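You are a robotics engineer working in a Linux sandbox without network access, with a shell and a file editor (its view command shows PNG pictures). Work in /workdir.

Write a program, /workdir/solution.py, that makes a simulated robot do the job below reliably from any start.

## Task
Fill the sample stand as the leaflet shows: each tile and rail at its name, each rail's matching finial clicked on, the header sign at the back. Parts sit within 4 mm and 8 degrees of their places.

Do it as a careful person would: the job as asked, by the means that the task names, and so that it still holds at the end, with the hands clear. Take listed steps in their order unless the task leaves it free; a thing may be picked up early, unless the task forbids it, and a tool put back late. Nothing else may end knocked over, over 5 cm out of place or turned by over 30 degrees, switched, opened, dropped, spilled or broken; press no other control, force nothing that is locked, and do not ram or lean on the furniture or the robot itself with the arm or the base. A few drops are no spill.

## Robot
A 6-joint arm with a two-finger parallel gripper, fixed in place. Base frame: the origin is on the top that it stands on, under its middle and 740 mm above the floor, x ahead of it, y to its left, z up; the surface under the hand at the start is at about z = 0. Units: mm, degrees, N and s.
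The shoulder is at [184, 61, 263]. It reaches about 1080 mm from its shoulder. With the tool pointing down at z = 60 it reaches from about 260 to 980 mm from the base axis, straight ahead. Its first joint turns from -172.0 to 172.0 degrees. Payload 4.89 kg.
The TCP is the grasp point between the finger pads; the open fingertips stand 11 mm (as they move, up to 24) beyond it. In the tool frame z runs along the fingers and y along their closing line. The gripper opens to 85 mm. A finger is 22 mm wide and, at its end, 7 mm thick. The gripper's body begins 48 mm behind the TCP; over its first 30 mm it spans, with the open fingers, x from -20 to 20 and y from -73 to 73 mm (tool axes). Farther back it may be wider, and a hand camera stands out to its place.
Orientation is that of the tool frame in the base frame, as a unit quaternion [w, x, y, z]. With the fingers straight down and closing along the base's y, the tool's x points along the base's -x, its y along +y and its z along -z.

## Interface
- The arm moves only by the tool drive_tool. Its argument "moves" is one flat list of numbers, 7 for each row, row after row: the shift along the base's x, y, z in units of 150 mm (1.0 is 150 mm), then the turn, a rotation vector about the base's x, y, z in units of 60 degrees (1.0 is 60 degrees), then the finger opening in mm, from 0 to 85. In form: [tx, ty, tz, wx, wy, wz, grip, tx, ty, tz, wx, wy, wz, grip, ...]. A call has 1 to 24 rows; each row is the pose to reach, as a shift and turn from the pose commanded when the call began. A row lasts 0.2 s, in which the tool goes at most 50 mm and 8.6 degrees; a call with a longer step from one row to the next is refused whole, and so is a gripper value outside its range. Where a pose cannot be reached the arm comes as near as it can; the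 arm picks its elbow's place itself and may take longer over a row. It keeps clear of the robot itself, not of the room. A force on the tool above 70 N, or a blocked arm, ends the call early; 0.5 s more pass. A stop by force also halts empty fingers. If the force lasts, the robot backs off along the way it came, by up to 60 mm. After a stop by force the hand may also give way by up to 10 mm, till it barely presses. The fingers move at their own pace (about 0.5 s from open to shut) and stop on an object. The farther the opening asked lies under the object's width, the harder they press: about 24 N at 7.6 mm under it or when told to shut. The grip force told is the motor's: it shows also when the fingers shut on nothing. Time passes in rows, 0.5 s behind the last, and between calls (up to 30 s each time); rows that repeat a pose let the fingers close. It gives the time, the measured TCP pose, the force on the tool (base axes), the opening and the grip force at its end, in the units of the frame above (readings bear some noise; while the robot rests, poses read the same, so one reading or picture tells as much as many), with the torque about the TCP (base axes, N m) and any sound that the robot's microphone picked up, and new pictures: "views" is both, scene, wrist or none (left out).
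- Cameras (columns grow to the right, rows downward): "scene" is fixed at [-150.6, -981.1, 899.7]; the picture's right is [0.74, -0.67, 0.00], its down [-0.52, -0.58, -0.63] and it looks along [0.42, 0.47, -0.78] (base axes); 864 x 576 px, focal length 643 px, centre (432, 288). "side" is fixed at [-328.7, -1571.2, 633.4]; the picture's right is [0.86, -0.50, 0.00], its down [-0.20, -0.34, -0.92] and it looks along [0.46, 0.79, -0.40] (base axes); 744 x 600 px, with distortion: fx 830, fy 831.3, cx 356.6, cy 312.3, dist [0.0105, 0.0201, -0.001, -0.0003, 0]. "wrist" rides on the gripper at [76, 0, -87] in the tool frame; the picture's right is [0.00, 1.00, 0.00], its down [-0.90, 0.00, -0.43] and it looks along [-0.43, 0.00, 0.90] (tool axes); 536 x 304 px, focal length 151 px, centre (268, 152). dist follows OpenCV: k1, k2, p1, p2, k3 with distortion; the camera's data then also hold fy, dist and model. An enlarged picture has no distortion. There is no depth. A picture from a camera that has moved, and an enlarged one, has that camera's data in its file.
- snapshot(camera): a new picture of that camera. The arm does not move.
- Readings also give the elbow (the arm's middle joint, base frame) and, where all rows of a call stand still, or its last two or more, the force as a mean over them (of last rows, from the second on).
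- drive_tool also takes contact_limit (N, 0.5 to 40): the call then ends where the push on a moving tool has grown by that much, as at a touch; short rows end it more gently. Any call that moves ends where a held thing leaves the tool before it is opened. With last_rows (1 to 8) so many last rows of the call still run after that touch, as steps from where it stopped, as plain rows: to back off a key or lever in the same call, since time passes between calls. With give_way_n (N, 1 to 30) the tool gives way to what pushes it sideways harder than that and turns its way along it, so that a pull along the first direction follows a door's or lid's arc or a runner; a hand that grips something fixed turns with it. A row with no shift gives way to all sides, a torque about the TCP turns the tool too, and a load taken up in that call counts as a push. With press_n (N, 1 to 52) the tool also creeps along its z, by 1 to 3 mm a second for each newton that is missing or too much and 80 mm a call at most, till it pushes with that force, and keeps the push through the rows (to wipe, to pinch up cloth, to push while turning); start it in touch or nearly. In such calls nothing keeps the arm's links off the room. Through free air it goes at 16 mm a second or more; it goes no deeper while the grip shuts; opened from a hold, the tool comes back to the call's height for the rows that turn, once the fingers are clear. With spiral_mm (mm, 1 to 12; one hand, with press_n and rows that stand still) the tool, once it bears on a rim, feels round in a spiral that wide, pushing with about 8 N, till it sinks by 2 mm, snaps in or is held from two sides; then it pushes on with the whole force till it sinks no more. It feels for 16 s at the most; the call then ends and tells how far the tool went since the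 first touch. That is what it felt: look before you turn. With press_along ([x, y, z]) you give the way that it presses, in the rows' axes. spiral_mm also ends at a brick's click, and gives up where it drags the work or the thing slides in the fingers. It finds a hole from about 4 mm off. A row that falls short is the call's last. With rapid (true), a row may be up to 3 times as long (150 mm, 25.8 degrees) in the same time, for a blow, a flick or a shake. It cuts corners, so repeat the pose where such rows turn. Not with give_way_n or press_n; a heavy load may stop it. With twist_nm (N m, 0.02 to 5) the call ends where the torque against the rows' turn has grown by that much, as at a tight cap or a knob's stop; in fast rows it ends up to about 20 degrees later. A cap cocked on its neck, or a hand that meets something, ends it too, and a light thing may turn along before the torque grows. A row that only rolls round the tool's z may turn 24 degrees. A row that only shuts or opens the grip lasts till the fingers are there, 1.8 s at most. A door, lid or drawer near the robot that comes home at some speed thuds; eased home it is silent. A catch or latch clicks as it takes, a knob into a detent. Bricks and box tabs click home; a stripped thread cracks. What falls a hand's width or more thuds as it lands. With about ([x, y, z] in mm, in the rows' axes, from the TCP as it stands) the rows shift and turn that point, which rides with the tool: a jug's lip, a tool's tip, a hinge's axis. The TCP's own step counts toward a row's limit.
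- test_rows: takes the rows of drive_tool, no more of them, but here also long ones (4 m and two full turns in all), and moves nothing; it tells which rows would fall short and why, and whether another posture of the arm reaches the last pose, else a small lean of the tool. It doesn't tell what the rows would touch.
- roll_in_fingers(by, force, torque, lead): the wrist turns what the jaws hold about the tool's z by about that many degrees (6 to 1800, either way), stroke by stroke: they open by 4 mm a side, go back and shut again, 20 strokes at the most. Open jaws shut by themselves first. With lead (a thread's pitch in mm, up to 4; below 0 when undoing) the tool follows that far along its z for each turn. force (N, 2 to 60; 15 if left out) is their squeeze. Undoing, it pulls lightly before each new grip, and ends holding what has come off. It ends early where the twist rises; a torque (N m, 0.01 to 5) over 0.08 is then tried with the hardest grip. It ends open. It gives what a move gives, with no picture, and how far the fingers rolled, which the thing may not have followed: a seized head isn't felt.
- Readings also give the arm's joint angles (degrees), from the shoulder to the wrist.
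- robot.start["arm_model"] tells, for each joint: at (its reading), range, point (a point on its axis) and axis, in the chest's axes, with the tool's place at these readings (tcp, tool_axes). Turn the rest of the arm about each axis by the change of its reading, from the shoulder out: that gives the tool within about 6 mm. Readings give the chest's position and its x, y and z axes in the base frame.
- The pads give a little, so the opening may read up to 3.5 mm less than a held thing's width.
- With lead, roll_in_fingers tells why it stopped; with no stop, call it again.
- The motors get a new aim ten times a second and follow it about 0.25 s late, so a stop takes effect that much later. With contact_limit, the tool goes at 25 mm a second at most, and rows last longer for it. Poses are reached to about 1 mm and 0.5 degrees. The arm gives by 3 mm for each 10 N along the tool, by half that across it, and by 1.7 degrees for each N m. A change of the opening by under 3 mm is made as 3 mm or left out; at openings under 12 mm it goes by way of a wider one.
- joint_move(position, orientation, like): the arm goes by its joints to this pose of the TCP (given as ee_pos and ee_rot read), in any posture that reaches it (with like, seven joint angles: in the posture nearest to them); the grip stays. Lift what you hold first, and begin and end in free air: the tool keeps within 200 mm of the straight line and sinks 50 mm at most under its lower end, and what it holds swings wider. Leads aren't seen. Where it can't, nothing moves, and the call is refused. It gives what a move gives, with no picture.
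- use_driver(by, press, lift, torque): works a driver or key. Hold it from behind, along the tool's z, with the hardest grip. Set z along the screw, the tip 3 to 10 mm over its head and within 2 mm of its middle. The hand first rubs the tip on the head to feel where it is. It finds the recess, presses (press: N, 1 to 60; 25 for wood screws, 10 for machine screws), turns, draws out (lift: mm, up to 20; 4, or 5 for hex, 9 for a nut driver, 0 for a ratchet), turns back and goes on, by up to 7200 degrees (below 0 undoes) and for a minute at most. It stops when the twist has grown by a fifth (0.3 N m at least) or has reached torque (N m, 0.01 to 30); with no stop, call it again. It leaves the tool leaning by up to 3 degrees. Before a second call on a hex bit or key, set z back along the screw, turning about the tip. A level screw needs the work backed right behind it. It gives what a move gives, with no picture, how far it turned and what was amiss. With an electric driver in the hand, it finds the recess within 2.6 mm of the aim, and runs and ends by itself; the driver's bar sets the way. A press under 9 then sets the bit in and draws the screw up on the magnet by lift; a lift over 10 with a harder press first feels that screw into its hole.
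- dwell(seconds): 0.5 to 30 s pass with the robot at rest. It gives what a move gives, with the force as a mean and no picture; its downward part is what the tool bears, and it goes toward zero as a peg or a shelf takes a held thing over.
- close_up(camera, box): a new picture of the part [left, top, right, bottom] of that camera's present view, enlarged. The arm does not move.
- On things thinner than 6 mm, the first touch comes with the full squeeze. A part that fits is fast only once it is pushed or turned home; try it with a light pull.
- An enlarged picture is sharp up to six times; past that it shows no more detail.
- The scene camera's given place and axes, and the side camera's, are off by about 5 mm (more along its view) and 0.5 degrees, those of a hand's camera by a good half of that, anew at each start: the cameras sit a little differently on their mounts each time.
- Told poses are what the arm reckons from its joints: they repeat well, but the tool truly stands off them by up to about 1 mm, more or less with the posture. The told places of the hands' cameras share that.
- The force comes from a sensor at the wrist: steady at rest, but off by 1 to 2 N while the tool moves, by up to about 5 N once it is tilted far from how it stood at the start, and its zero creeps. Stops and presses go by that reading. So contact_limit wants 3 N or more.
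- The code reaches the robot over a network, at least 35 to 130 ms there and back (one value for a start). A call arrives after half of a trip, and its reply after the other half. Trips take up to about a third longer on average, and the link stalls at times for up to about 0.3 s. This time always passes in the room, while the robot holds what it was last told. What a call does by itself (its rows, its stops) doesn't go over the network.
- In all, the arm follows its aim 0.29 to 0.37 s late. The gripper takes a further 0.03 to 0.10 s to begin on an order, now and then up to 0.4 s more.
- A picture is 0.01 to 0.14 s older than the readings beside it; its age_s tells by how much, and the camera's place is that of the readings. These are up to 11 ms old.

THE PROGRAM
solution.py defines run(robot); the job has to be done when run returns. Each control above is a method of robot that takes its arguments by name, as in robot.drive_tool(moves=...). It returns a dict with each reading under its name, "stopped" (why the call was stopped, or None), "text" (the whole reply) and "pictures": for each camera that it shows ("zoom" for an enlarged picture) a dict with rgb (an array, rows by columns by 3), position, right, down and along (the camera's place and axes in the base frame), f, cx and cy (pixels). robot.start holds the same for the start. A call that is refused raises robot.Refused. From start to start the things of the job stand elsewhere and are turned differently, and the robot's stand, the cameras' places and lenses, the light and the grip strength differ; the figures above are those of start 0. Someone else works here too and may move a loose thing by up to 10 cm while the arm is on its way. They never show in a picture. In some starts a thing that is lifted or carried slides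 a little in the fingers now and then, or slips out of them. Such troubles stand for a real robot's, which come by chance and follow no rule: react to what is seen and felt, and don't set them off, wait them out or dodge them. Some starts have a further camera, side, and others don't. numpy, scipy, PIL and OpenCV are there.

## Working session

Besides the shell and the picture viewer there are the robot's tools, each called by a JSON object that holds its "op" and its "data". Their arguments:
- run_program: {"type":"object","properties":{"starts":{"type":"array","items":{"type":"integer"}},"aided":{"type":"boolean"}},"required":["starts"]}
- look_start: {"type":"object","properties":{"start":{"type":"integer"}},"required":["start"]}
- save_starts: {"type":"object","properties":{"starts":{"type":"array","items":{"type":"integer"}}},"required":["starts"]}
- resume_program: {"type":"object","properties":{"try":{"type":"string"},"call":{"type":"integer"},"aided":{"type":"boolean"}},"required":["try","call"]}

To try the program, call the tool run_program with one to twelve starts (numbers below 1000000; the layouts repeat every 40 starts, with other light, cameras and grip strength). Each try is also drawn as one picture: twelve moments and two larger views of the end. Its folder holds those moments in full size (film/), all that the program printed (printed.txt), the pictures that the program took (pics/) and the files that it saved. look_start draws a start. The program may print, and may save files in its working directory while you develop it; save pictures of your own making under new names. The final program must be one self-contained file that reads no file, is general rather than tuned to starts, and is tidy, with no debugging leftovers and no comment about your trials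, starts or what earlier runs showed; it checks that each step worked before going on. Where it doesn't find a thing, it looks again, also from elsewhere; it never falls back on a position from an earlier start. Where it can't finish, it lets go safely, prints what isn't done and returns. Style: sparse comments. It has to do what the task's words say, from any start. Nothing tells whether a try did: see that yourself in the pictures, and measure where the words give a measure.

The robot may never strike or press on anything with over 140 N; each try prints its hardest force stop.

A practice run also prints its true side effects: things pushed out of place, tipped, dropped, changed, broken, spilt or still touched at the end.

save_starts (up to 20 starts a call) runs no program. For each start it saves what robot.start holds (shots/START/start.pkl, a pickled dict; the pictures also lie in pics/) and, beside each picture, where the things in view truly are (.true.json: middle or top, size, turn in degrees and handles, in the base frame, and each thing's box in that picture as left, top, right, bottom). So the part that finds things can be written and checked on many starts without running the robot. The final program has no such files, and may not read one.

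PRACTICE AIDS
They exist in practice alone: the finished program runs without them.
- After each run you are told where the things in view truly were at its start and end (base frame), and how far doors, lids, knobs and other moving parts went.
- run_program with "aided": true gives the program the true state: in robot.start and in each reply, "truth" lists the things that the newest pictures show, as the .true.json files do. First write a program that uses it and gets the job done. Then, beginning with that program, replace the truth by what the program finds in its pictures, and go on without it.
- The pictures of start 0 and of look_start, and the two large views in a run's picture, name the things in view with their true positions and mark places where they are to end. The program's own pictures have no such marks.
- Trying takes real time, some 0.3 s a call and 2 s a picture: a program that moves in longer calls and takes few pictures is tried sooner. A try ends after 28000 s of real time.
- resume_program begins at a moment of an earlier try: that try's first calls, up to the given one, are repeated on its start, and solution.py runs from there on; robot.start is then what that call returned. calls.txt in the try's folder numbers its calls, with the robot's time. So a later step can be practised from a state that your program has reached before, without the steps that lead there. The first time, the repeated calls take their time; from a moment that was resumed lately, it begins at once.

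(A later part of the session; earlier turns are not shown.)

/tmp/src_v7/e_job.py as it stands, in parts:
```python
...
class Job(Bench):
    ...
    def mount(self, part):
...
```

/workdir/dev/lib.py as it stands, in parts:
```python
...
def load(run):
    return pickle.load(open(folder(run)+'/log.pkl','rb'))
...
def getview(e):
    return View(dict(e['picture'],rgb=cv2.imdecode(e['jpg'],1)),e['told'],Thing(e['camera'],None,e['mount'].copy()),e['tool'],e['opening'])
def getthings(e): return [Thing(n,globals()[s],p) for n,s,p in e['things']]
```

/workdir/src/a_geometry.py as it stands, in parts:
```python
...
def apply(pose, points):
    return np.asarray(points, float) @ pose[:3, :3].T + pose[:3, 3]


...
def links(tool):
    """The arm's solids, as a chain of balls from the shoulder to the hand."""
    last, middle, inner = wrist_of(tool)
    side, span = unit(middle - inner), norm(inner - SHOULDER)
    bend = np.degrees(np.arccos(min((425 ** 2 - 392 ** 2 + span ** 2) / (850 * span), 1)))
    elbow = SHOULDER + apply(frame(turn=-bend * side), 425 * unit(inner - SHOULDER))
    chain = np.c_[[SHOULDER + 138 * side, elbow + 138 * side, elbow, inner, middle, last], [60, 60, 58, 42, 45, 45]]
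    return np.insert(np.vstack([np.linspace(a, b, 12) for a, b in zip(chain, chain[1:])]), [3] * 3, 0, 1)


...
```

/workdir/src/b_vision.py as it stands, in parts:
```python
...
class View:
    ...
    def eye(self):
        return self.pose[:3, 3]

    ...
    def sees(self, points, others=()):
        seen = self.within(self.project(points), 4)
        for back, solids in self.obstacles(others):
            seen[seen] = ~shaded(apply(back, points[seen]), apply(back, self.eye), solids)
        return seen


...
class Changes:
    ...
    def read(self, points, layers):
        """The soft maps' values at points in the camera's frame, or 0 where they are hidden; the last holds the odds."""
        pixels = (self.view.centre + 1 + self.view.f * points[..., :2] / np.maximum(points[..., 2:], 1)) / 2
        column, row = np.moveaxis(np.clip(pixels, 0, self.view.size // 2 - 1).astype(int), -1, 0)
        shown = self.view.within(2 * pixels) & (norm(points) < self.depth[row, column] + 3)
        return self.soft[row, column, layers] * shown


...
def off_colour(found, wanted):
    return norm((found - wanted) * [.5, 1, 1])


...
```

View /tmp/o.png

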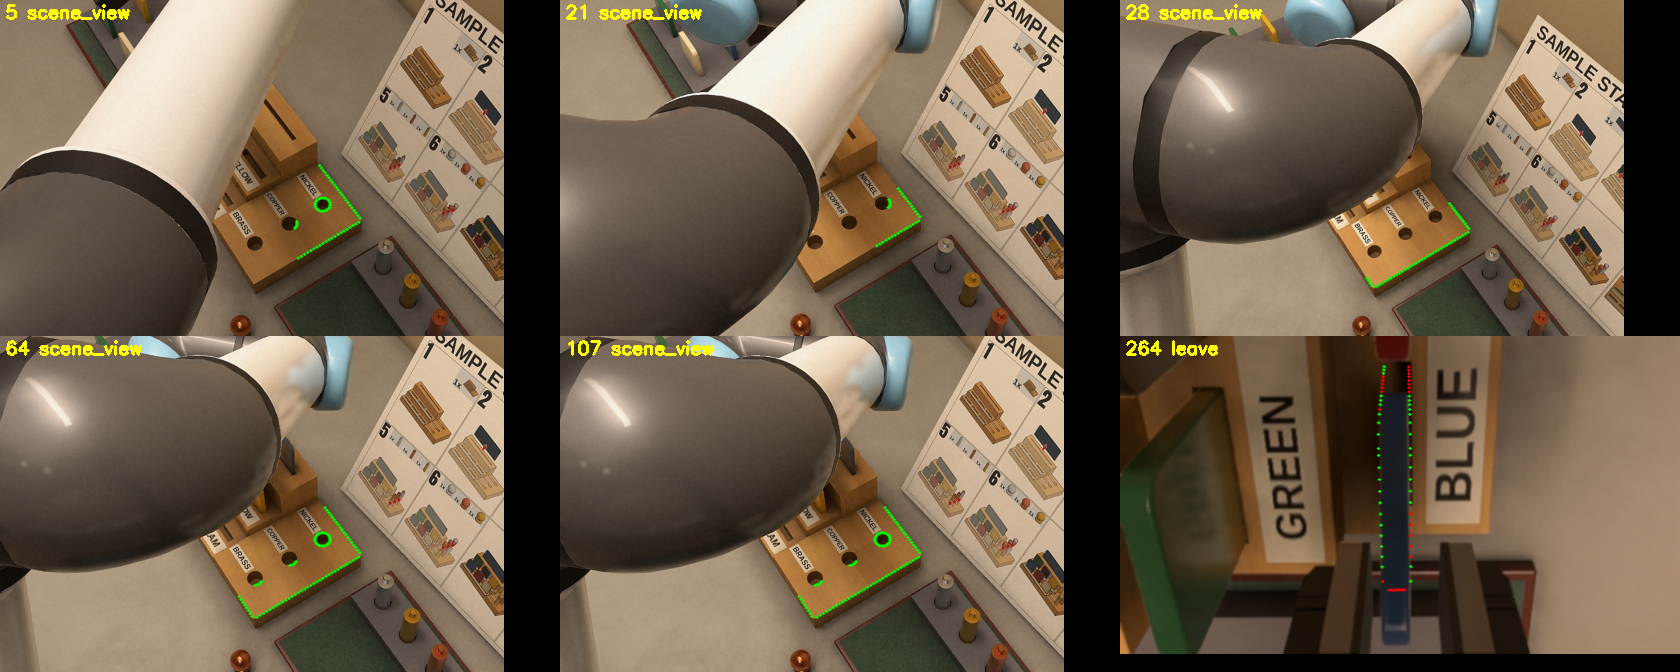

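```bash
cd /workdir; sed -i 's/\[60, 60, 58, 42, 45, 45\]/[52, 52, 50, 35, 38, 38]/' src/a_geometry.py; cat > /tmp/q.py <<'E'
exec(open('/workdir/dev/lib.py').read())
import collections
R=collections.defaultdict(list)
for f in sorted(glob.glob('/workdir/runs/02[0156]_*'))+sorted(glob.glob('/workdir/runs/019_*')):
    L=pickle.load(open(f+'/log.pkl','rb')); row=[]; seen=set()
    scene=[e for e in L if e['camera']=='scene']
    v=getview(scene[0]); v.mount.pose=scene[-1]['mount']
    for e in L:
        if e['who']!='sight': continue
        fs=[(n,s,p) for n,s,p,m in e['fits'] if s in('SIGN','TILE','RAIL','FINIAL')]
        if not fs or fs[-1][0] in seen: continue
        n,s,p=fs[-1]; seen.add(n); v.tool,v.opening=e['tool'],e['opening']
        x=v.sees(apply(p,globals()[s].hull),[t for t in getthings(e) if t.name!=n]).mean()
        R[s].append(x); row.append(f'{s[0]}{x*10:.0f}')
    print(f[-12:],v.eye.round(),' '.join(row))
for s in R: print(s,np.percentile(R[s],[0,2,5,10,25,50,75,100]))
E
python3 /tmp/q.py
```

```text
/020_start50 [ -103. -1143.  1189.] S8 T6 T6 T6 T6 T6 T6 R4 R3 R4 F3 F3 F9
/020_start56 [ 442.  199. 1242.] S4 T3 T6 T5 T6 T5 T5 R8 R8 R7 F9 F8 F3
/020_start57 [1033.  267.  850.] S8 T7 T7 T7 T7 T7 T6 R6 R8 R5 F1 F6 F4
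/020_start60 [1245.   78.  677.] S8 T8 T8 T8 T7 T8 T7 R5 R8 R5 F1 F1 F1
/020_start67 [  345. -1100.   921.] S8 T7 T7 T5 T7 T7 T7 R5 R5 R6 F5 F7 F5
/020_start79 [ -140. -1219.   704.] S10 T8 T8 T8 T7 T7 T8 R5 R7 R8 F7 F9 F10
/021_start68 [1156.  546. 1064.] S9 T8 T8 T8 T8 T7 T7 R8 R9 R7 F6 F2 F1
/021_start69 [1284.  206. 1103.] S7 T7 T7 T6 T7 T6 T6 R7 R7 R5 F6 F5 F6
/021_start70 [1269.   12.  659.] S8 T7 T7 T7 T8 T7 T7 R6 R7 R6 F2 F1 F2
/021_start71 [849. 165. 973.] S8 T6 T5 T6 T6 T5 T5 R6 R7 R5 F2 F1 F3
/021_start72 [1203.  189.  636.] S9 T8 T9 T7 T8 T7 T7 R6 R6 R7 F7 F7 F8
/021_start73 [1597.  423. 1309.] S8 T7 T7 T7 T7 T7 T6 R6 R5 R5 F1 F1 F6
/021_start77 [847. 210. 883.] S8 T7 T7 T6 T6 T6 T5 R8 R9 R6 F3 F5
/021_start78 [ -273. -1722.  1231.] S7 T7 T7 T7 T7 T7 T7 R7 R7 R7 F9 F10 F10
/021_start90 [ -103. -1127.   778.] S8 T7 T7 T7 T7 T7 T7 R5 R5 R5 F5 F9 F7
/021_start96 [  546. -1162.   806.] S6 T7 T8 T7 T7 T7 T8 R9 R8 R8 F10 F2 F10
025_start108 [1238.  278. 1103.] S8 T7 T7 T7 T7 T7 T7 R7 R7 R5 F1 F1
025_start117 [1038.  224.  701.] S9 T7 T8 T8 T7 T8 T7 R6 R9 R5 F2 F7
/025_start73 [1598.  425. 1306.] S7 T7 T7 T7 T7 T7 T7 R6 R7 R6 F8 F1
/025_start77 [847. 211. 883.] S8 T7 T6 T6 T6 T6 T6 R8 R9 R5 F3 F2
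026_start157 [1050.  461. 1073.] S8 T7 T7 T7 T7 T7 T6 R7 R8 R5 F3 F2 F4
/026_start80 [-257. -964.  837.] T7 T8 T7 T7 T7 T8 R4 R4 R4 F2 F2 F9
/026_start81 [-27. -70. 963.] S0 T0 T0 T0 T0 T0 T0 R0 R0 R0 F0 F0 F0
/026_start82 [1316.  433.  922.] S9 T8 T9 T8 T7 T8 T7 R7 R8 R5 F7 F6 F6
/026_start83 [1252.   58.  721.] T7 T7 T7 T7 T7 R5 R5 R5 F1 F1 F1
/026_start84 [1057.  403. 1145.] T7 T7 T8 T7 T6 T7 R5 R5 F6 F1
/026_start85 [   20. -1231.   687.] S8 T7 T7 T8 T7 T7 T7 R7 R6 F9 F9 F8
/026_start86 [1132.   40.  840.] S7 T9 T6 T6 T7 T7 T6 R7 R5 R5 F1 F7 F4
/026_start87 [1194.  153.  646.] S9 T8 T8 T7 T8 T7 T8 R5 R6 R5 F2 F7 F7
/026_start88 [1075.  123.  819.] S2 T7 T7 T7 T7 T4 T7 R5 R7 R7 F1 F0 F1
/026_start89 [1126.  292. 1260.] S7 T6 T6 T6 T6 T6 T6 R6 R6 R5 F2 F1 F0
/026_start91 [1038.  256. 1239.] S7 T6 T6 T8 T6 T6 T5 R6 R5 R5 F2 F0 F0
/019_start50 [ -103. -1142.  1189.] S6 T6 T6 T6 T6 T6 T6 R4 R4 R4 F3 F9
/019_start51 [1050.  375.  674.] S9 T8 T8 T8 T8 T8 T8 R5 R8 R6 F8 F2 F2
/019_start52 [ -237. -1136.  1175.] S7 T6 T7 T6 T6 T6 T6 R4 R4 R4 F8 F8 F3
/019_start55 [1069.  225.  809.] S9 T7 T7 T7 T7 T7 T7 R8 R9 R5 F2 F1 F1
/019_start56 [ 441.  199. 1242.] S4 T4 T3 T5 T6 T5 T5 R8 R7 R7 F8 F8
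/019_start57 [1034.  267.  851.] S8 T7 T7 T7 T7 T7 T6 R7 R8 R5 F1 F1
/019_start59 [-155.  132.  744.] S8 T7 T7 T8 T7 T7 T8 R8 R7 R7 F9 F9 F8
/019_start60 [1245.   78.  676.] S8 T7 T7 T8 T7 T7 T7 R5 R8 R5 F1 F7 F4
/019_start61 [  -17. -1138.   801.] S7 T7 T7 T7 T7 T7 T7 R5 R8 R7 F7 F9 F10
/019_start62 [ -45. -996.  957.] S6 T6 T6 T6 T6 T6 T7 R6 R3 R5 F3 F2 F10
/019_start63 [1262.  101.  645.] S8 T8 T8 T7 T7 T7 T7 R5 R5 R5 F1 F2 F1
/019_start64 [ -229. -1064.   754.] S9 T7 T7 T8 T7 T7 T7 R5 R7 R5 F8 F6 F9
SIGN [0.   0.19 0.35 0.62 0.68 0.79 0.85 0.96]
TILE [0.   0.08 0.52 0.57 0.65 0.7  0.73 0.93]
RAIL [0.   0.2  0.38 0.43 0.49 0.58 0.71 0.94]
FINIAL [0.   0.   0.05 0.07 0.14 0.34 0.74 1.  ]
```

```bash
cd /workdir; python3 - <<'E'
import glob,re,collections,numpy as np
R=collections.defaultdict(list)
for f in sorted(glob.glob('runs/01[4-9]_*/trace.txt')+glob.glob('runs/02*/trace.txt')):
    cal=False
    for l in open(f):
        m=re.search(r'fit (review|sight|calibrate) (stand|tile board|rail board) v\[\d+\] ([\d.]+) d\[(.*?)\]',l)
        if m:
            d=np.array(m[4].split(),float); R[m[1],m[2]].append(float(m[3]))
            if m[1]=='review' and (float(m[3])<.75 or abs(d).max()>6): print(f[5:17],l.strip()[:100])
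for k in sorted(R): print(k,len(R[k]),np.percentile(R[k],[0,1,2,5,10,25,50,90]).round(2))
E
```

```text
014_start42/ [121]  fit review rail board v[23] 0.70 d[ 4.66 -1.78 -0.19] [0.05 0.01 0.04]
014_start42/ [180]  fit review tile board v[29] 0.63 d[ 0.15  1.31 -0.04] [ 0.12 -0.03  0.07]
014_start53/ [297]  fit review tile board v[50] 0.68 d[-0.26  1.01 -0.19] [0.03 0.02 0.04]
014_start58/ [158]  fit review tile board v[23] 0.72 d[-0.1   1.12 -0.34] [0.06 0.01 0.08]
014_start66/ [289]  fit review tile board v[44] 0.61 d[-0.22  0.84 -0.35] [0.07 0.02 0.01]
014_start74/ [89]  fit review tile board v[16] 0.96 d[-2.1  -9.   -0.32] [-0.    0.01  0.47]
014_start74/ [95]  fit review rail board v[17] 0.88 d[-3.18 -6.42 -0.57] [0.   0.   0.55]
014_start79/ [153]  fit review rail board v[41] 0.95 d[ 5.5  -6.22 -0.61] [ 0.04 -0.02 -0.07]
014_start79/ [664]  fit review stand v[102] 0.67 d[-0.54 -1.19  0.71] [ 0.04 -0.02 -0.08]
014_start79/ [1063]  fit review stand v[141] 0.67 d[-0.47 -1.01  0.81] [ 0.01 -0.03 -0.07]
014_start79/ [1114]  fit review stand v[147] 0.67 d[-0.1  -0.56  0.59] [ 0.02 -0.03 -0.08]
014_start79/ [1395]  fit review stand v[182] 0.71 d[ 0.05 -0.17  0.33] [ 0.03 -0.04 -0.23]
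014_start79/ [1474]  fit review stand v[192] 0.70 d[-0.22  0.04 -0.2 ] [ 0.02 -0.01 -0.04]
014_start79/ [1486]  fit review stand v[194] 0.71 d[ 0.24 -0.3   0.17] [ 0.   -0.01  0.03]
014_start79/ [1522]  fit review stand v[200] 0.73 d[ 0.13 -0.08 -0.02] [ 0.    0.03 -0.02]
014_start79/ [1919]  fit review stand v[251] 0.74 d[0.16 0.27 0.14] [ 0.02  0.08 -0.06]
014_start79/ [1924]  fit review stand v[252] 0.70 d[ 0.15 -0.22  0.15] [-0.01 -0.09 -0.08]
014_start79/ [2737]  fit review stand v[331] 0.74 d[-0.17  0.25 -0.17] [ 0.01 -0.01  0.05]
014_start79/ [2750]  fit review stand v[333] 0.74 d[-0.19  0.27 -0.08] [ 0.02 -0.02  0.01]
014_start79/ [2775]  fit review stand v[337] 0.72 d[0.07 0.08 0.08] [0.   0.01 0.06]
014_start79/ [2787]  fit review stand v[339] 0.70 d[-0.06 -0.29  0.03] [ 0.   -0.02 -0.01]
014_start79/ [2800]  fit review stand v[341] 0.72 d[-0.14  0.44 -0.13] [ 0.02 -0.    0.01]
014_start79/ [2812]  fit review stand v[343] 0.70 d[ 0.12 -0.32  0.14] [-0.01 -0.    0.01]
014_start79/ [2825]  fit review stand v[345] 0.73 d[ 0.08  0.33 -0.07] [ 0.02  0.01 -0.01]
014_start79/ [3117]  fit review stand v[380] 0.74 d[ 0.16 -0.29 -0.02] [-0.03  0.06  0.02]
014_start79/ [3123]  fit review stand v[381] 0.68 d[-0.18  0.02  0.26] [-0.   -0.02 -0.08]
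014_start79/ [3127]  fit review stand v[382] 0.67 d[ 0.1  -0.12  0.37] [-0.02 -0.05  0.03]
014_start79/ [3967]  fit review stand v[470] 0.74 d[-0.07  0.33 -0.49] [0.02 0.01 0.08]
014_start79/ [3980]  fit review stand v[472] 0.71 d[-0.15  0.1   0.01] [-0.02 -0.01 -0.04]
014_start79/ [3992]  fit review stand v[474] 0.73 d[ 0.28 -0.18 -0.12] [0.01 0.   0.01]
014_start79/ [4022]  fit review stand v[480] 0.68 d[-0.28  0.36 -0.06] [ 0.02 -0.   -0.12]
014_start79/ [4033]  fit review stand v[482] 0.70 d[ 0.32 -0.24  0.  ] [ 0.01 -0.02  0.02]
014_start79/ [4045]  fit review stand v[484] 0.71 d[-0.06 -0.17 -0.13] [-0.01 -0.01 -0.03]
016_start79/ [163]  fit review rail board v[41] 0.96 d[ 5.48 -6.14 -0.64] [ 0.   -0.02 -0.04]
017_start43/ [127]  fit review rail board v[23] 0.95 d[-5.59  9.92 -1.01] [-0.01 -0.02  0.32]
017_start43/ [241]  fit review tile board v[37] 0.72 d[ 0.22  1.14 -0.2 ] [ 0.12 -0.04  0.05]
017_start43/ [266]  fit review tile board v[39] 0.70 d[-0.36 -0.    0.27] [ 0.06 -0.01 -0.03]
017_start53/ [121]  fit review tile board v[22] 0.89 d[14.53 -2.62 -0.2 ] [ 0.07 -0.03 -0.62]
017_start53/ [127]  fit review rail board v[23] 0.31 d[-5.76 -4.78 -0.59] [-0.    0.03 -0.32]
017_start53/ [170]  fit review tile board v[29] 0.60 d[-0.16  1.17 -0.01] [0.08 0.02 0.02]
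017_start53/ [282]  fit review tile board v[43] 0.68 d[-0.35  0.23 -0.05] [ 0.04  0.02 -0.  ]
017_start79/ [166]  fit review rail board v[41] 0.96 d[ 5.44 -6.24 -0.62] [ 0.02 -0.01 -0.1 ]
017_start79/ [6133]  fit review stand v[516] 0.74 d[ 0.07  0.02 -0.31] [ 0.    0.   -0.01]
018_start48/ [255]  fit review tile board v[41] 0.62 d[-0.09  1.26 -0.23] [ 0.06 -0.01  0.03]
019_start50/ [90]  fit review tile board v[17] 0.95 d[ 9.06 -0.43 -0.3 ] [ 0.03 -0.04 -0.35]
019_start50/ [96]  fit review rail board v[18] 0.90 d[ 8.38 -3.66 -0.23] [ 0.03  0.03 -0.6 ]
019_start51/ [129]  fit review rail board v[23] 0.89 d[-6.91 -4.4  -0.57] [ 0.06 -0.02 -0.28]
019_start52/ [122]  fit review rail board v[24] 0.94 d[-1.38 -6.02 -0.85] [ 0.07 -0.01 -0.05]
019_start55/ [134]  fit review rail board v[23] 0.83 d[-6.81  4.83 -0.64] [ 0.04 -0.02  0.08]
019_start55/ [154]  fit review tile board v[25] 0.73 d[-0.03  1.34 -0.54] [ 0.1  -0.02  0.07]
019_start57/ [97]  fit review tile board v[16] 0.95 d[-10.64  -3.83  -0.49] [-0.02  0.03  0.3 ]
019_start57/ [103]  fit review rail board v[17] 0.98 d[-12.2   -2.23  -0.47] [-0.02  0.    0.3 ]
019_start59/ [196]  fit review tile board v[40] 0.95 d[-7.23 -9.43 -0.34] [0.   0.02 0.43]
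019_start59/ [202]  fit review rail board v[41] 0.91 d[-7.69 -4.92 -0.49] [ 0.05 -0.03  0.54]
019_start62/ [89]  fit review tile board v[16] 0.95 d[-1.43  8.93 -0.44] [ 0.01 -0.03 -0.02]
019_start62/ [95]  fit review rail board v[17] 0.86 d[-1.48  6.18 -0.14] [ 0.06 -0.01 -0.25]
019_start64/ [161]  fit review tile board v[40] 0.91 d[ 2.69 -7.45 -0.21] [ 0.04 -0.03 -0.09]
019_start64/ [168]  fit review rail board v[41] 0.96 d[ 2.87 -9.08 -0.47] [ 0.05  0.01 -0.39]
020_start50/ [88]  fit review rail board v[17] 0.89 d[ 8.46 -3.86 -0.19] [ 0.05  0.04 -0.51]
020_start57/ [89]  fit review tile board v[16] 0.95 d[-10.6   -4.07  -0.51] [-0.02  0.03  0.36]
020_start57/ [94]  fit review rail board v[17] 0.97 d[ 3.08  8.25 -0.52] [-0.05  0.03  0.32]
020_start79/ [150]  fit review rail board v[41] 0.95 d[ 5.46 -6.26 -0.59] [ 0.04 -0.02 -0.09]
021_start69/ [86]  fit review tile board v[17] 0.89 d[-9.52 -0.95 -0.2 ] [0.   0.05 0.53]
021_start69/ [92]  fit review rail board v[18] 0.75 d[ 9.48  4.13 -0.15] [0.07 0.02 0.19]
021_start72/ [112]  fit review tile board v[22] 0.94 d[-0.06  6.64 -0.31] [-0.02  0.01  0.49]
021_start72/ [118]  fit review rail board v[23] 0.78 d[-2.86 11.16 -0.5 ] [ 0.06 -0.    0.48]
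021_start73/ [139]  fit review tile board v[26] 0.61 d[ 0.04  1.01 -0.45] [0.08 0.01 0.08]
021_start78/ [103]  fit review tile board v[22] 0.94 d[ 7.91 -0.04 -0.11] [-0.01 -0.05  0.01]
021_start78/ [109]  fit review rail board v[23] 0.96 d[ 9.42 -0.01 -0.93] [-0.03 -0.01  0.04]
021_start96/ [104]  fit review tile board v[26] 0.93 d[11.43  3.   -0.3 ] [ 0.   -0.05  0.38]
021_start96/ [110]  fit review rail board v[27] 0.81 d[ 9.52  6.02 -0.66] [ 0.01 -0.01  0.33]
025_start108 [89]  fit review tile board v[16] 0.96 d[11.3   9.31 -0.46] [-0.03 -0.04 -0.86]
025_start117 [119]  fit review rail board v[23] 0.94 d[ 0.16  9.   -0.47] [-0.04  0.01  0.82]
026_start157 [126]  fit review tile board v[28] 0.95 d[ 0.07 -8.51 -0.43] [ 0.   -0.01 -0.15]
026_start157 [132]  fit review rail board v[29] 0.96 d[-1.51 -8.4  -0.41] [-0.03  0.02 -0.43]
026_start157 [158]  fit review tile board v[31] 0.73 d[-0.06  0.95 -0.22] [0.06 0.03 0.05]
026_start80/ [155]  fit review tile board v[40] 0.95 d[ 1.17  6.9  -0.19] [ 0.02 -0.02 -0.88]
026_start81/ [128]  fit review rail board v[23] 0.81 d[ 6.39 -0.16 -0.43] [0.07 0.02 0.31]
026_start81/ [155]  fit review tile board v[25] 0.61 d[-0.07  1.27 -0.2 ] [ 0.07 -0.01  0.  ]
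026_start81/ [2339]  fit review tile board v[318] 0.63 d[-0.07  0.2  -0.06] [ 0.02 -0.    0.05]
026_start82/ [151]  fit review tile board v[25] 0.61 d[-0.09  0.9  -0.05] [ 0.06 -0.02 -0.01]
026_start82/ [314]  fit review tile board v[47] 0.65 d[-0.04  0.27 -0.04] [ 0.05 -0.01  0.03]
026_start84/ [93]  fit review tile board v[16] 0.39 d[-0.94 -2.33 -0.03] [0.01 0.   0.63]
026_start84/ [149]  fit review tile board v[23] 0.68 d[-0.17  1.34 -0.26] [ 0.09 -0.04 -0.06]
026_start84/ [248]  fit review tile board v[30] 0.68 d[-0.17 -0.09  0.08] [ 0.07 -0.03  0.01]
026_start84/ [346]  fit review tile board v[37] 0.68 d[-0.1   0.14  0.2 ] [ 0.05 -0.02 -0.01]
026_start84/ [439]  fit review tile board v[44] 0.71 d[-0.15 -0.1  -0.09] [ 0.06 -0.03 -0.01]
026_start84/ [532]  fit review tile board v[51] 0.72 d[ 0.09  0.16 -0.09] [ 0.06 -0.03 -0.01]
026_start84/ [625]  fit review tile board v[58] 0.74 d[0.34 0.05 0.12] [ 0.03 -0.02  0.01]
026_start84/ [807]  fit review tile board v[72] 0.70 d[-0.15  0.18 -0.06] [ 0.02 -0.01 -0.02]
026_start84/ [991]  fit review tile board v[86] 0.71 d[-0.16  0.22 -0.11] [ 0.01 -0.02  0.01]
026_start84/ [2090]  fit review tile board v[254] 0.67 d[ 0.11 -0.38  0.06] [ 0.04 -0.01 -0.02]
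026_start85/ [117]  fit review rail board v[23] 0.86 d[ 7.58  4.76 -1.15] [-0.    0.01  0.21]
026_start86/ [97]  fit review rail board v[17] 0.96 d[ 1.14 -6.28 -0.68] [ 0.06  0.   -0.59]
026_start87/ [126]  fit review rail board v[24] 0.72 d[-9.25 14.36 -0.3 ] [ 0.02 -0.04  0.32]
026_start87/ [153]  fit review tile board v[26] 0.59 d[ 0.29  1.17 -0.03] [ 0.04 -0.    0.05]
026_start88/ [404]  fit review tile board v[43] 0.61 d[-0.26  0.3  -0.04] [0.08 0.   0.09]
026_start88/ [408]  fit review tile board v[44] 0.63 d[-0.06  0.11  0.04] [0.07 0.01 0.02]
026_start88/ [413]  fit review tile board v[45] 0.63 d[0.03 0.05 0.04] [ 0.05  0.   -0.  ]
026_start88/ [417]  fit review tile board v[46] 0.62 d[ 0.16 -0.07 -0.14] [ 0.03 -0.   -0.01]
026_start88/ [422]  fit review tile board v[47] 0.65 d[-0.1   0.02 -0.06] [ 0.01  0.01 -0.  ]
026_start88/ [426]  fit review tile board v[48] 0.60 d[0.12 0.12 0.15] [-0.    0.01 -0.  ]
026_start88/ [456]  fit review tile board v[53] 0.61 d[-0.49  1.08 -0.22] [0.09 0.01 0.11]
026_start88/ [461]  fit review tile board v[54] 0.65 d[-0.28  0.25  0.11] [ 0.06  0.01 -0.02]
026_start88/ [465]  fit review tile board v[55] 0.63 d[0.04 0.03 0.03] [ 0.04  0.02 -0.01]
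026_start88/ [1606]  fit review tile board v[168] 0.67 d[ 0.38 -0.18 -0.24] [0.01 0.02 0.08]
026_start88/ [1610]  fit review tile board v[169] 0.70 d[0.04 0.11 0.01] [0.01 0.04 0.01]
026_start88/ [1615]  fit review tile board v[170] 0.71 d[ 0.03 -0.03 -0.04] [-0.01  0.03  0.01]
026_start88/ [1619]  fit review tile board v[171] 0.70 d[ 0.02 -0.01 -0.01] [ 0.    0.02 -0.  ]
026_start88/ [1624]  fit review tile board v[172] 0.72 d[0.04 0.03 0.03] [ 0.01  0.02 -0.  ]
026_start88/ [1628]  fit review tile board v[173] 0.69 d[-0.43  0.03 -0.01] [-0.04  0.01  0.04]
026_start88/ [1632]  fit review tile board v[174] 0.69 d[ 0.05 -0.06  0.06] [-0.01  0.01 -0.01]
026_start88/ [1637]  fit review tile board v[175] 0.71 d[ 0.26  0.16 -0.03] [ 0.01  0.02 -0.01]
026_start88/ [1641]  fit review tile board v[176] 0.69 d[-0.09  0.01  0.04] [ 0.03 -0.02  0.03]
026_start88/ [1645]  fit review tile board v[177] 0.69 d[-0.01 -0.    0.01] [ 0.   -0.01  0.  ]
026_start88/ [1649]  fit review tile board v[178] 0.70 d[-0.01  0.    0.01] [ 0.   -0.01 -0.  ]
026_start88/ [1666]  fit review tile board v[181] 0.69 d[0.23 0.2  0.04] [ 0.    0.   -0.03]
026_start88/ [1671]  fit review tile board v[182] 0.68 d[ 0.02 -0.17 -0.13] [-0.02  0.01 -0.01]
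026_start88/ [1675]  fit review tile board v[183] 0.67 d[-0.06  0.03 -0.04] [-0.01  0.    0.02]
026_start88/ [1679]  fit review tile board v[184] 0.70 d[-0.1   0.03  0.29] [ 0.03  0.   -0.02]
026_start88/ [1684]  fit review tile board v[185] 0.69 d[ 0.07  0.01 -0.06] [ 0.  0. -0.]
026_start88/ [1688]  fit review tile board v[186] 0.69 d[-0.07  0.   -0.  ] [-0.    0.01 -0.  ]
026_start88/ [1692]  fit review tile board v[187] 0.70 d[ 0.06  0.   -0.  ] [-0.   -0.    0.01]
026_start88/ [1697]  fit review tile board v[188] 0.67 d[-0.17 -0.17 -0.09] [-0.02  0.   -0.01]
026_start88/ [1701]  fit review tile board v[189] 0.67 d[-0.02  0.03  0.05] [0.   0.   0.01]
026_start88/ [1705]  fit review tile board v[190] 0.66 d[-0.01 -0.01 -0.01] [-0.  0.  0.]
026_start88/ [1710]  fit review tile board v[191] 0.67 d[-0.    0.   -0.01] [-0.  0.  0.]
026_start89/ [123]  fit review tile board v[19] 0.65 d[-0.19  0.79 -0.07] [0.1  0.01 0.03]
026_start89/ [261]  fit review tile board v[37] 0.62 d[0.3  0.55 0.  ] [0.03 0.04 0.04]
026_start91/ [102]  fit review rail board v[17] 0.82 d[ 9.5   2.34 -0.35] [ 0.06  0.01 -0.23]
026_start91/ [129]  fit review tile board v[19] 0.64 d[-0.39  1.18  0.04] [ 0.08 -0.01  0.03]
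026_start91/ [356]  fit review tile board v[49] 0.72 d[-0.21 -0.01 -0.19] [0.05 0.03 0.02]
('calibrate', 'stand') 236 [0.63 0.71 0.75 0.83 0.87 0.94 0.97 0.99]
('review', 'rail board') 83 [0.31 0.63 0.71 0.75 0.79 0.83 0.88 0.96]
('review', 'stand') 342 [0.67 0.67 0.7  0.73 0.76 0.89 0.93 0.98]
('review', 'tile board') 135 [0.39 0.59 0.6  0.61 0.63 0.68 0.88 0.97]
('sight', 'stand') 928 [0.   0.   0.   0.68 0.74 0.81 0.86 0.93]
('sight', 'tile board') 1 [0.8 0.8 0.8 0.8 0.8 0.8 0.8 0.8]
```

```bash
cd /workdir; python3 /tmp/an.py | sed -n '/^====/,$p' | cut -c1-175 | head -42
```

```text
====
1 finial  True 155 sup [0.59 0.63 0.71 0.85 0.92 0.94 0.95] margin [0.25 0.29 0.37 0.61 0.73 0.75 0.76]
1 finial  False 26 sup [0.08 0.08 0.09 0.26 0.39 0.39 0.39] margin [-0.61 -0.6  -0.55 -0.26  0.01  0.02  0.03]
1 rail    True 165 sup [0.6  0.67 0.81 0.91 0.95 0.95 0.96] margin [0.29 0.36 0.48 0.7  0.85 0.9  0.92]
1 rail    False 222 sup [0.06 0.07 0.1  0.19 0.3  0.34 0.44] margin [-0.76 -0.75 -0.72 -0.63 -0.26 -0.14 -0.06]
1 sign    True 87 sup [0.64 0.74 0.77 0.92 0.95 0.95 0.95] margin [0.27 0.34 0.35 0.62 0.79 0.81 0.83]
1 sign    False 60 sup [0.   0.   0.   0.12 0.74 0.8  0.81] margin [-0.91 -0.9  -0.89 -0.21  0.57  0.65  0.67]
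1 tile    True 324 sup [0.62 0.71 0.77 0.9  0.94 0.94 0.94] margin [0.2  0.29 0.43 0.66 0.87 0.9  0.92]
1 tile    False 348 sup [0.05 0.16 0.27 0.36 0.5  0.57 0.71] margin [-0.76 -0.63 -0.59 -0.49 -0.13  0.21  0.53]
2 finial  True 194 sup [0.36 0.42 0.48 0.61 0.71 0.74 0.76] margin [0.03 0.11 0.21 0.38 0.48 0.52 0.56]
2 rail    True 18 sup [0.54 0.54 0.57 0.76 0.84 0.85 0.85] margin [0.13 0.13 0.17 0.37 0.51 0.52 0.52]
2 rail    False 4 sup [0.12 0.12 0.12 0.14 0.24 0.26 0.26] margin [-0.7  -0.7  -0.7  -0.68 -0.54 -0.53 -0.52]
2 sign    True 59 sup [0.6  0.62 0.69 0.82 0.9  0.92 0.94] margin [0.38 0.39 0.44 0.62 0.71 0.73 0.75]
2 sign    False 13 sup [0.06 0.07 0.1  0.29 0.39 0.39 0.39] margin [-0.91 -0.89 -0.82 -0.32  0.15  0.16  0.16]
2 tile    True 430 sup [0.53 0.61 0.69 0.85 0.93 0.95 0.96] margin [0.14 0.27 0.35 0.57 0.74 0.81 0.86]
2 tile    False 2 sup [0.31 0.31 0.31 0.38 0.44 0.44 0.44] margin [-0.48 -0.48 -0.47 -0.3  -0.13 -0.12 -0.12]
3 finial  True 15 sup [0.69 0.69 0.69 0.78 0.85 0.85 0.85] margin [0.47 0.48 0.5  0.61 0.68 0.71 0.72]
3 finial  False 10 sup [0.18 0.18 0.18 0.2  0.25 0.26 0.26] margin [-0.47 -0.46 -0.41 -0.13 -0.1  -0.1  -0.1 ]
3 rail    False 4 sup [0.13 0.13 0.13 0.15 0.16 0.16 0.16] margin [-0.7  -0.69 -0.66 -0.44 -0.3  -0.28 -0.28]
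3 sign    False 3 sup [0.14 0.15 0.17 0.45 0.45 0.45 0.45] margin [-0.47 -0.46 -0.42  0.04  0.08  0.09  0.09]
3 tile    False 15 sup [0.12 0.12 0.16 0.25 0.33 0.34 0.34] margin [-0.61 -0.59 -0.49  0.09  0.23  0.25  0.25]
True 026_start157 [31] header sign tile board real sup 0.84 t 0.20 off 0.15 tilt 3.40 7
True 026_start157 [45] green tile tile board real sup 0.77 t 0.57 off 0.58 tilt 0.40 4
False 026_start157 [71] brass rail rail board real sup 0.18 t 0.82 off 1.12 tilt 1.06 14
True /026_start80 [48] yellow tile tile board real sup 0.91 t 0.00 off 0.02 tilt 0.62 0
True /026_start81 [25] header sign tile board real sup 0.95 t 0.30 off 0.08 tilt 1.34 7
False /026_start81 [274] brass rail rail board real sup 0.24 t 0.79 off 1.51 tilt 3.65 11
False /026_start81 [318] blue tile tile board real sup 0.30 t 0.43 off 0.85 tilt 3.48 4
False /026_start81 [319, 320, 321] blue tile tile board real sup 0.12 t 0.00 off 0.84 tilt 1.45 1
True /026_start82 [25] header sign tile board real sup 0.95 t 0.40 off 0.05 tilt 1.39 7
False /026_start82 [47] red tile tile board real sup 0.19 t 0.75 off 2.23 tilt 0.57 9
True /026_start82 [77] brass rail rail board real sup 0.73 t 0.14 off 0.03 tilt 0.51 11
False /026_start83 [47] nickel rail rail board real sup 0.12 t 0.80 off 0.12 tilt 1.58 12
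False /026_start84 [23] header sign tile board real sup 0.00 t 0.00 off 0.32 tilt 0.46 7
False /026_start84 [30] header sign tile board real sup 0.00 t 0.00 off 0.34 tilt 0.31 7
False /026_start84 [37] header sign tile board real sup 0.02 t 0.00 off 0.31 tilt 0.36 7
False /026_start84 [44] header sign tile board real sup 0.00 t 0.00 off 0.32 tilt 1.07 7
False /026_start84 [51] header sign tile board real sup 0.00 t 0.30 off 0.30 tilt 1.31 7
False /026_start84 [58] header sign tile board real sup 0.00 t 0.30 off 0.32 tilt 0.30 7
False /026_start84 [65] header sign tile board real sup 0.01 t 0.40 off 0.27 tilt 0.63 7
False /026_start84 [72] header sign tile board real sup 0.00 t 0.00 off 0.29 tilt 1.11 7
False /026_start84 [79] header sign tile board real sup 0.00 t 0.60 off 0.27 tilt 1.46 7
```

```bash
cd /workdir; cat > /tmp/an2.py <<'E'
exec(open('/workdir/dev/lib.py').read())
D=pickle.load(open('/tmp/s0.pkl','rb'))+pickle.load(open('/tmp/s1.pkl','rb'))
for d in D:
    f=np.vstack(d['found']); d['off']=off_colour(np.median(f,0),d['tone']) if len(f) else np.nan
    d['t']=d['thr']/(d['hid']+6)
D=[d for d in D if '017_' not in d['run'] and '014_start79' not in d['run']]
show=lambda d:print(d['run'],d['idx'],d['name'],d['hold'],d['kind'],*[f"{k} {d[k]:.2f}" for k in ('sup','t','off','tilt')],d['hid'],d['shift'])
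for d in D:
    if not d['label'] and d['sup']>.45 and d['sup']-d['t']>.05: show(d)
for n in (1,2):
  T=[d for d in D if d['label'] and len(d['idx'])==n]
  for k in ('sign','tile','rail','finial'):
    S=[d for d in T if k in d['name']]
    print(n,k,len(S),[sum(not(d['sup']>a and d['sup']-d['t']>b) for d in S) for a,b in ((.5,.2),(.5,.3),(.55,.3),(.6,.3),(.65,.3),(.7,.3))])
E
python3 /tmp/an2.py
```

```text
/026_start80 [44, 45, 46] header sign stand real sup 0.45 t 0.40 off 0.66 tilt 4.82 174 [ 1.25  1.75 -1.8 ]
/026_start80 [119, 120, 121] header sign stand real sup 0.45 t 0.36 off 0.67 tilt 4.96 172 [ 1.29  1.64 -1.98]
/026_start81 [32] header sign stand real sup 0.73 t 0.13 off 0.38 tilt 4.78 64 [ 0.09 -1.24  5.2 ]
/026_start81 [264] blue tile stand real sup 0.53 t 0.00 off 0.07 tilt 0.46 14 [-0.19  0.18 -0.63]
/026_start87 [30] header sign tile board real sup 0.56 t 0.42 off 0.43 tilt 5.71 6 [ 0.02 -2.86  0.61]
/013_start53 [38] header sign stand real sup 0.80 t 0.15 off 0.39 tilt 1.23 40 [ 0.3   0.53 -0.77]
/013_start58 [24] header sign stand real sup 0.81 t 0.13 off 0.08 tilt 0.30 39 [ 0.06  0.25 -0.16]
/013_start66 [23] header sign stand real sup 0.76 t 0.18 off 0.13 tilt 0.78 43 [-0.35 -0.27  0.08]
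1 sign 87 [0, 0, 0, 0, 1, 1]
1 tile 324 [0, 1, 1, 1, 2, 3]
1 rail 165 [0, 0, 0, 1, 2, 3]
1 finial 155 [0, 1, 1, 2, 4, 8]
2 sign 59 [0, 0, 0, 0, 3, 4]
2 tile 430 [1, 5, 5, 7, 15, 28]
2 rail 18 [1, 3, 3, 4, 4, 7]
2 finial 194 [17, 48, 60, 93, 145, 178]
```

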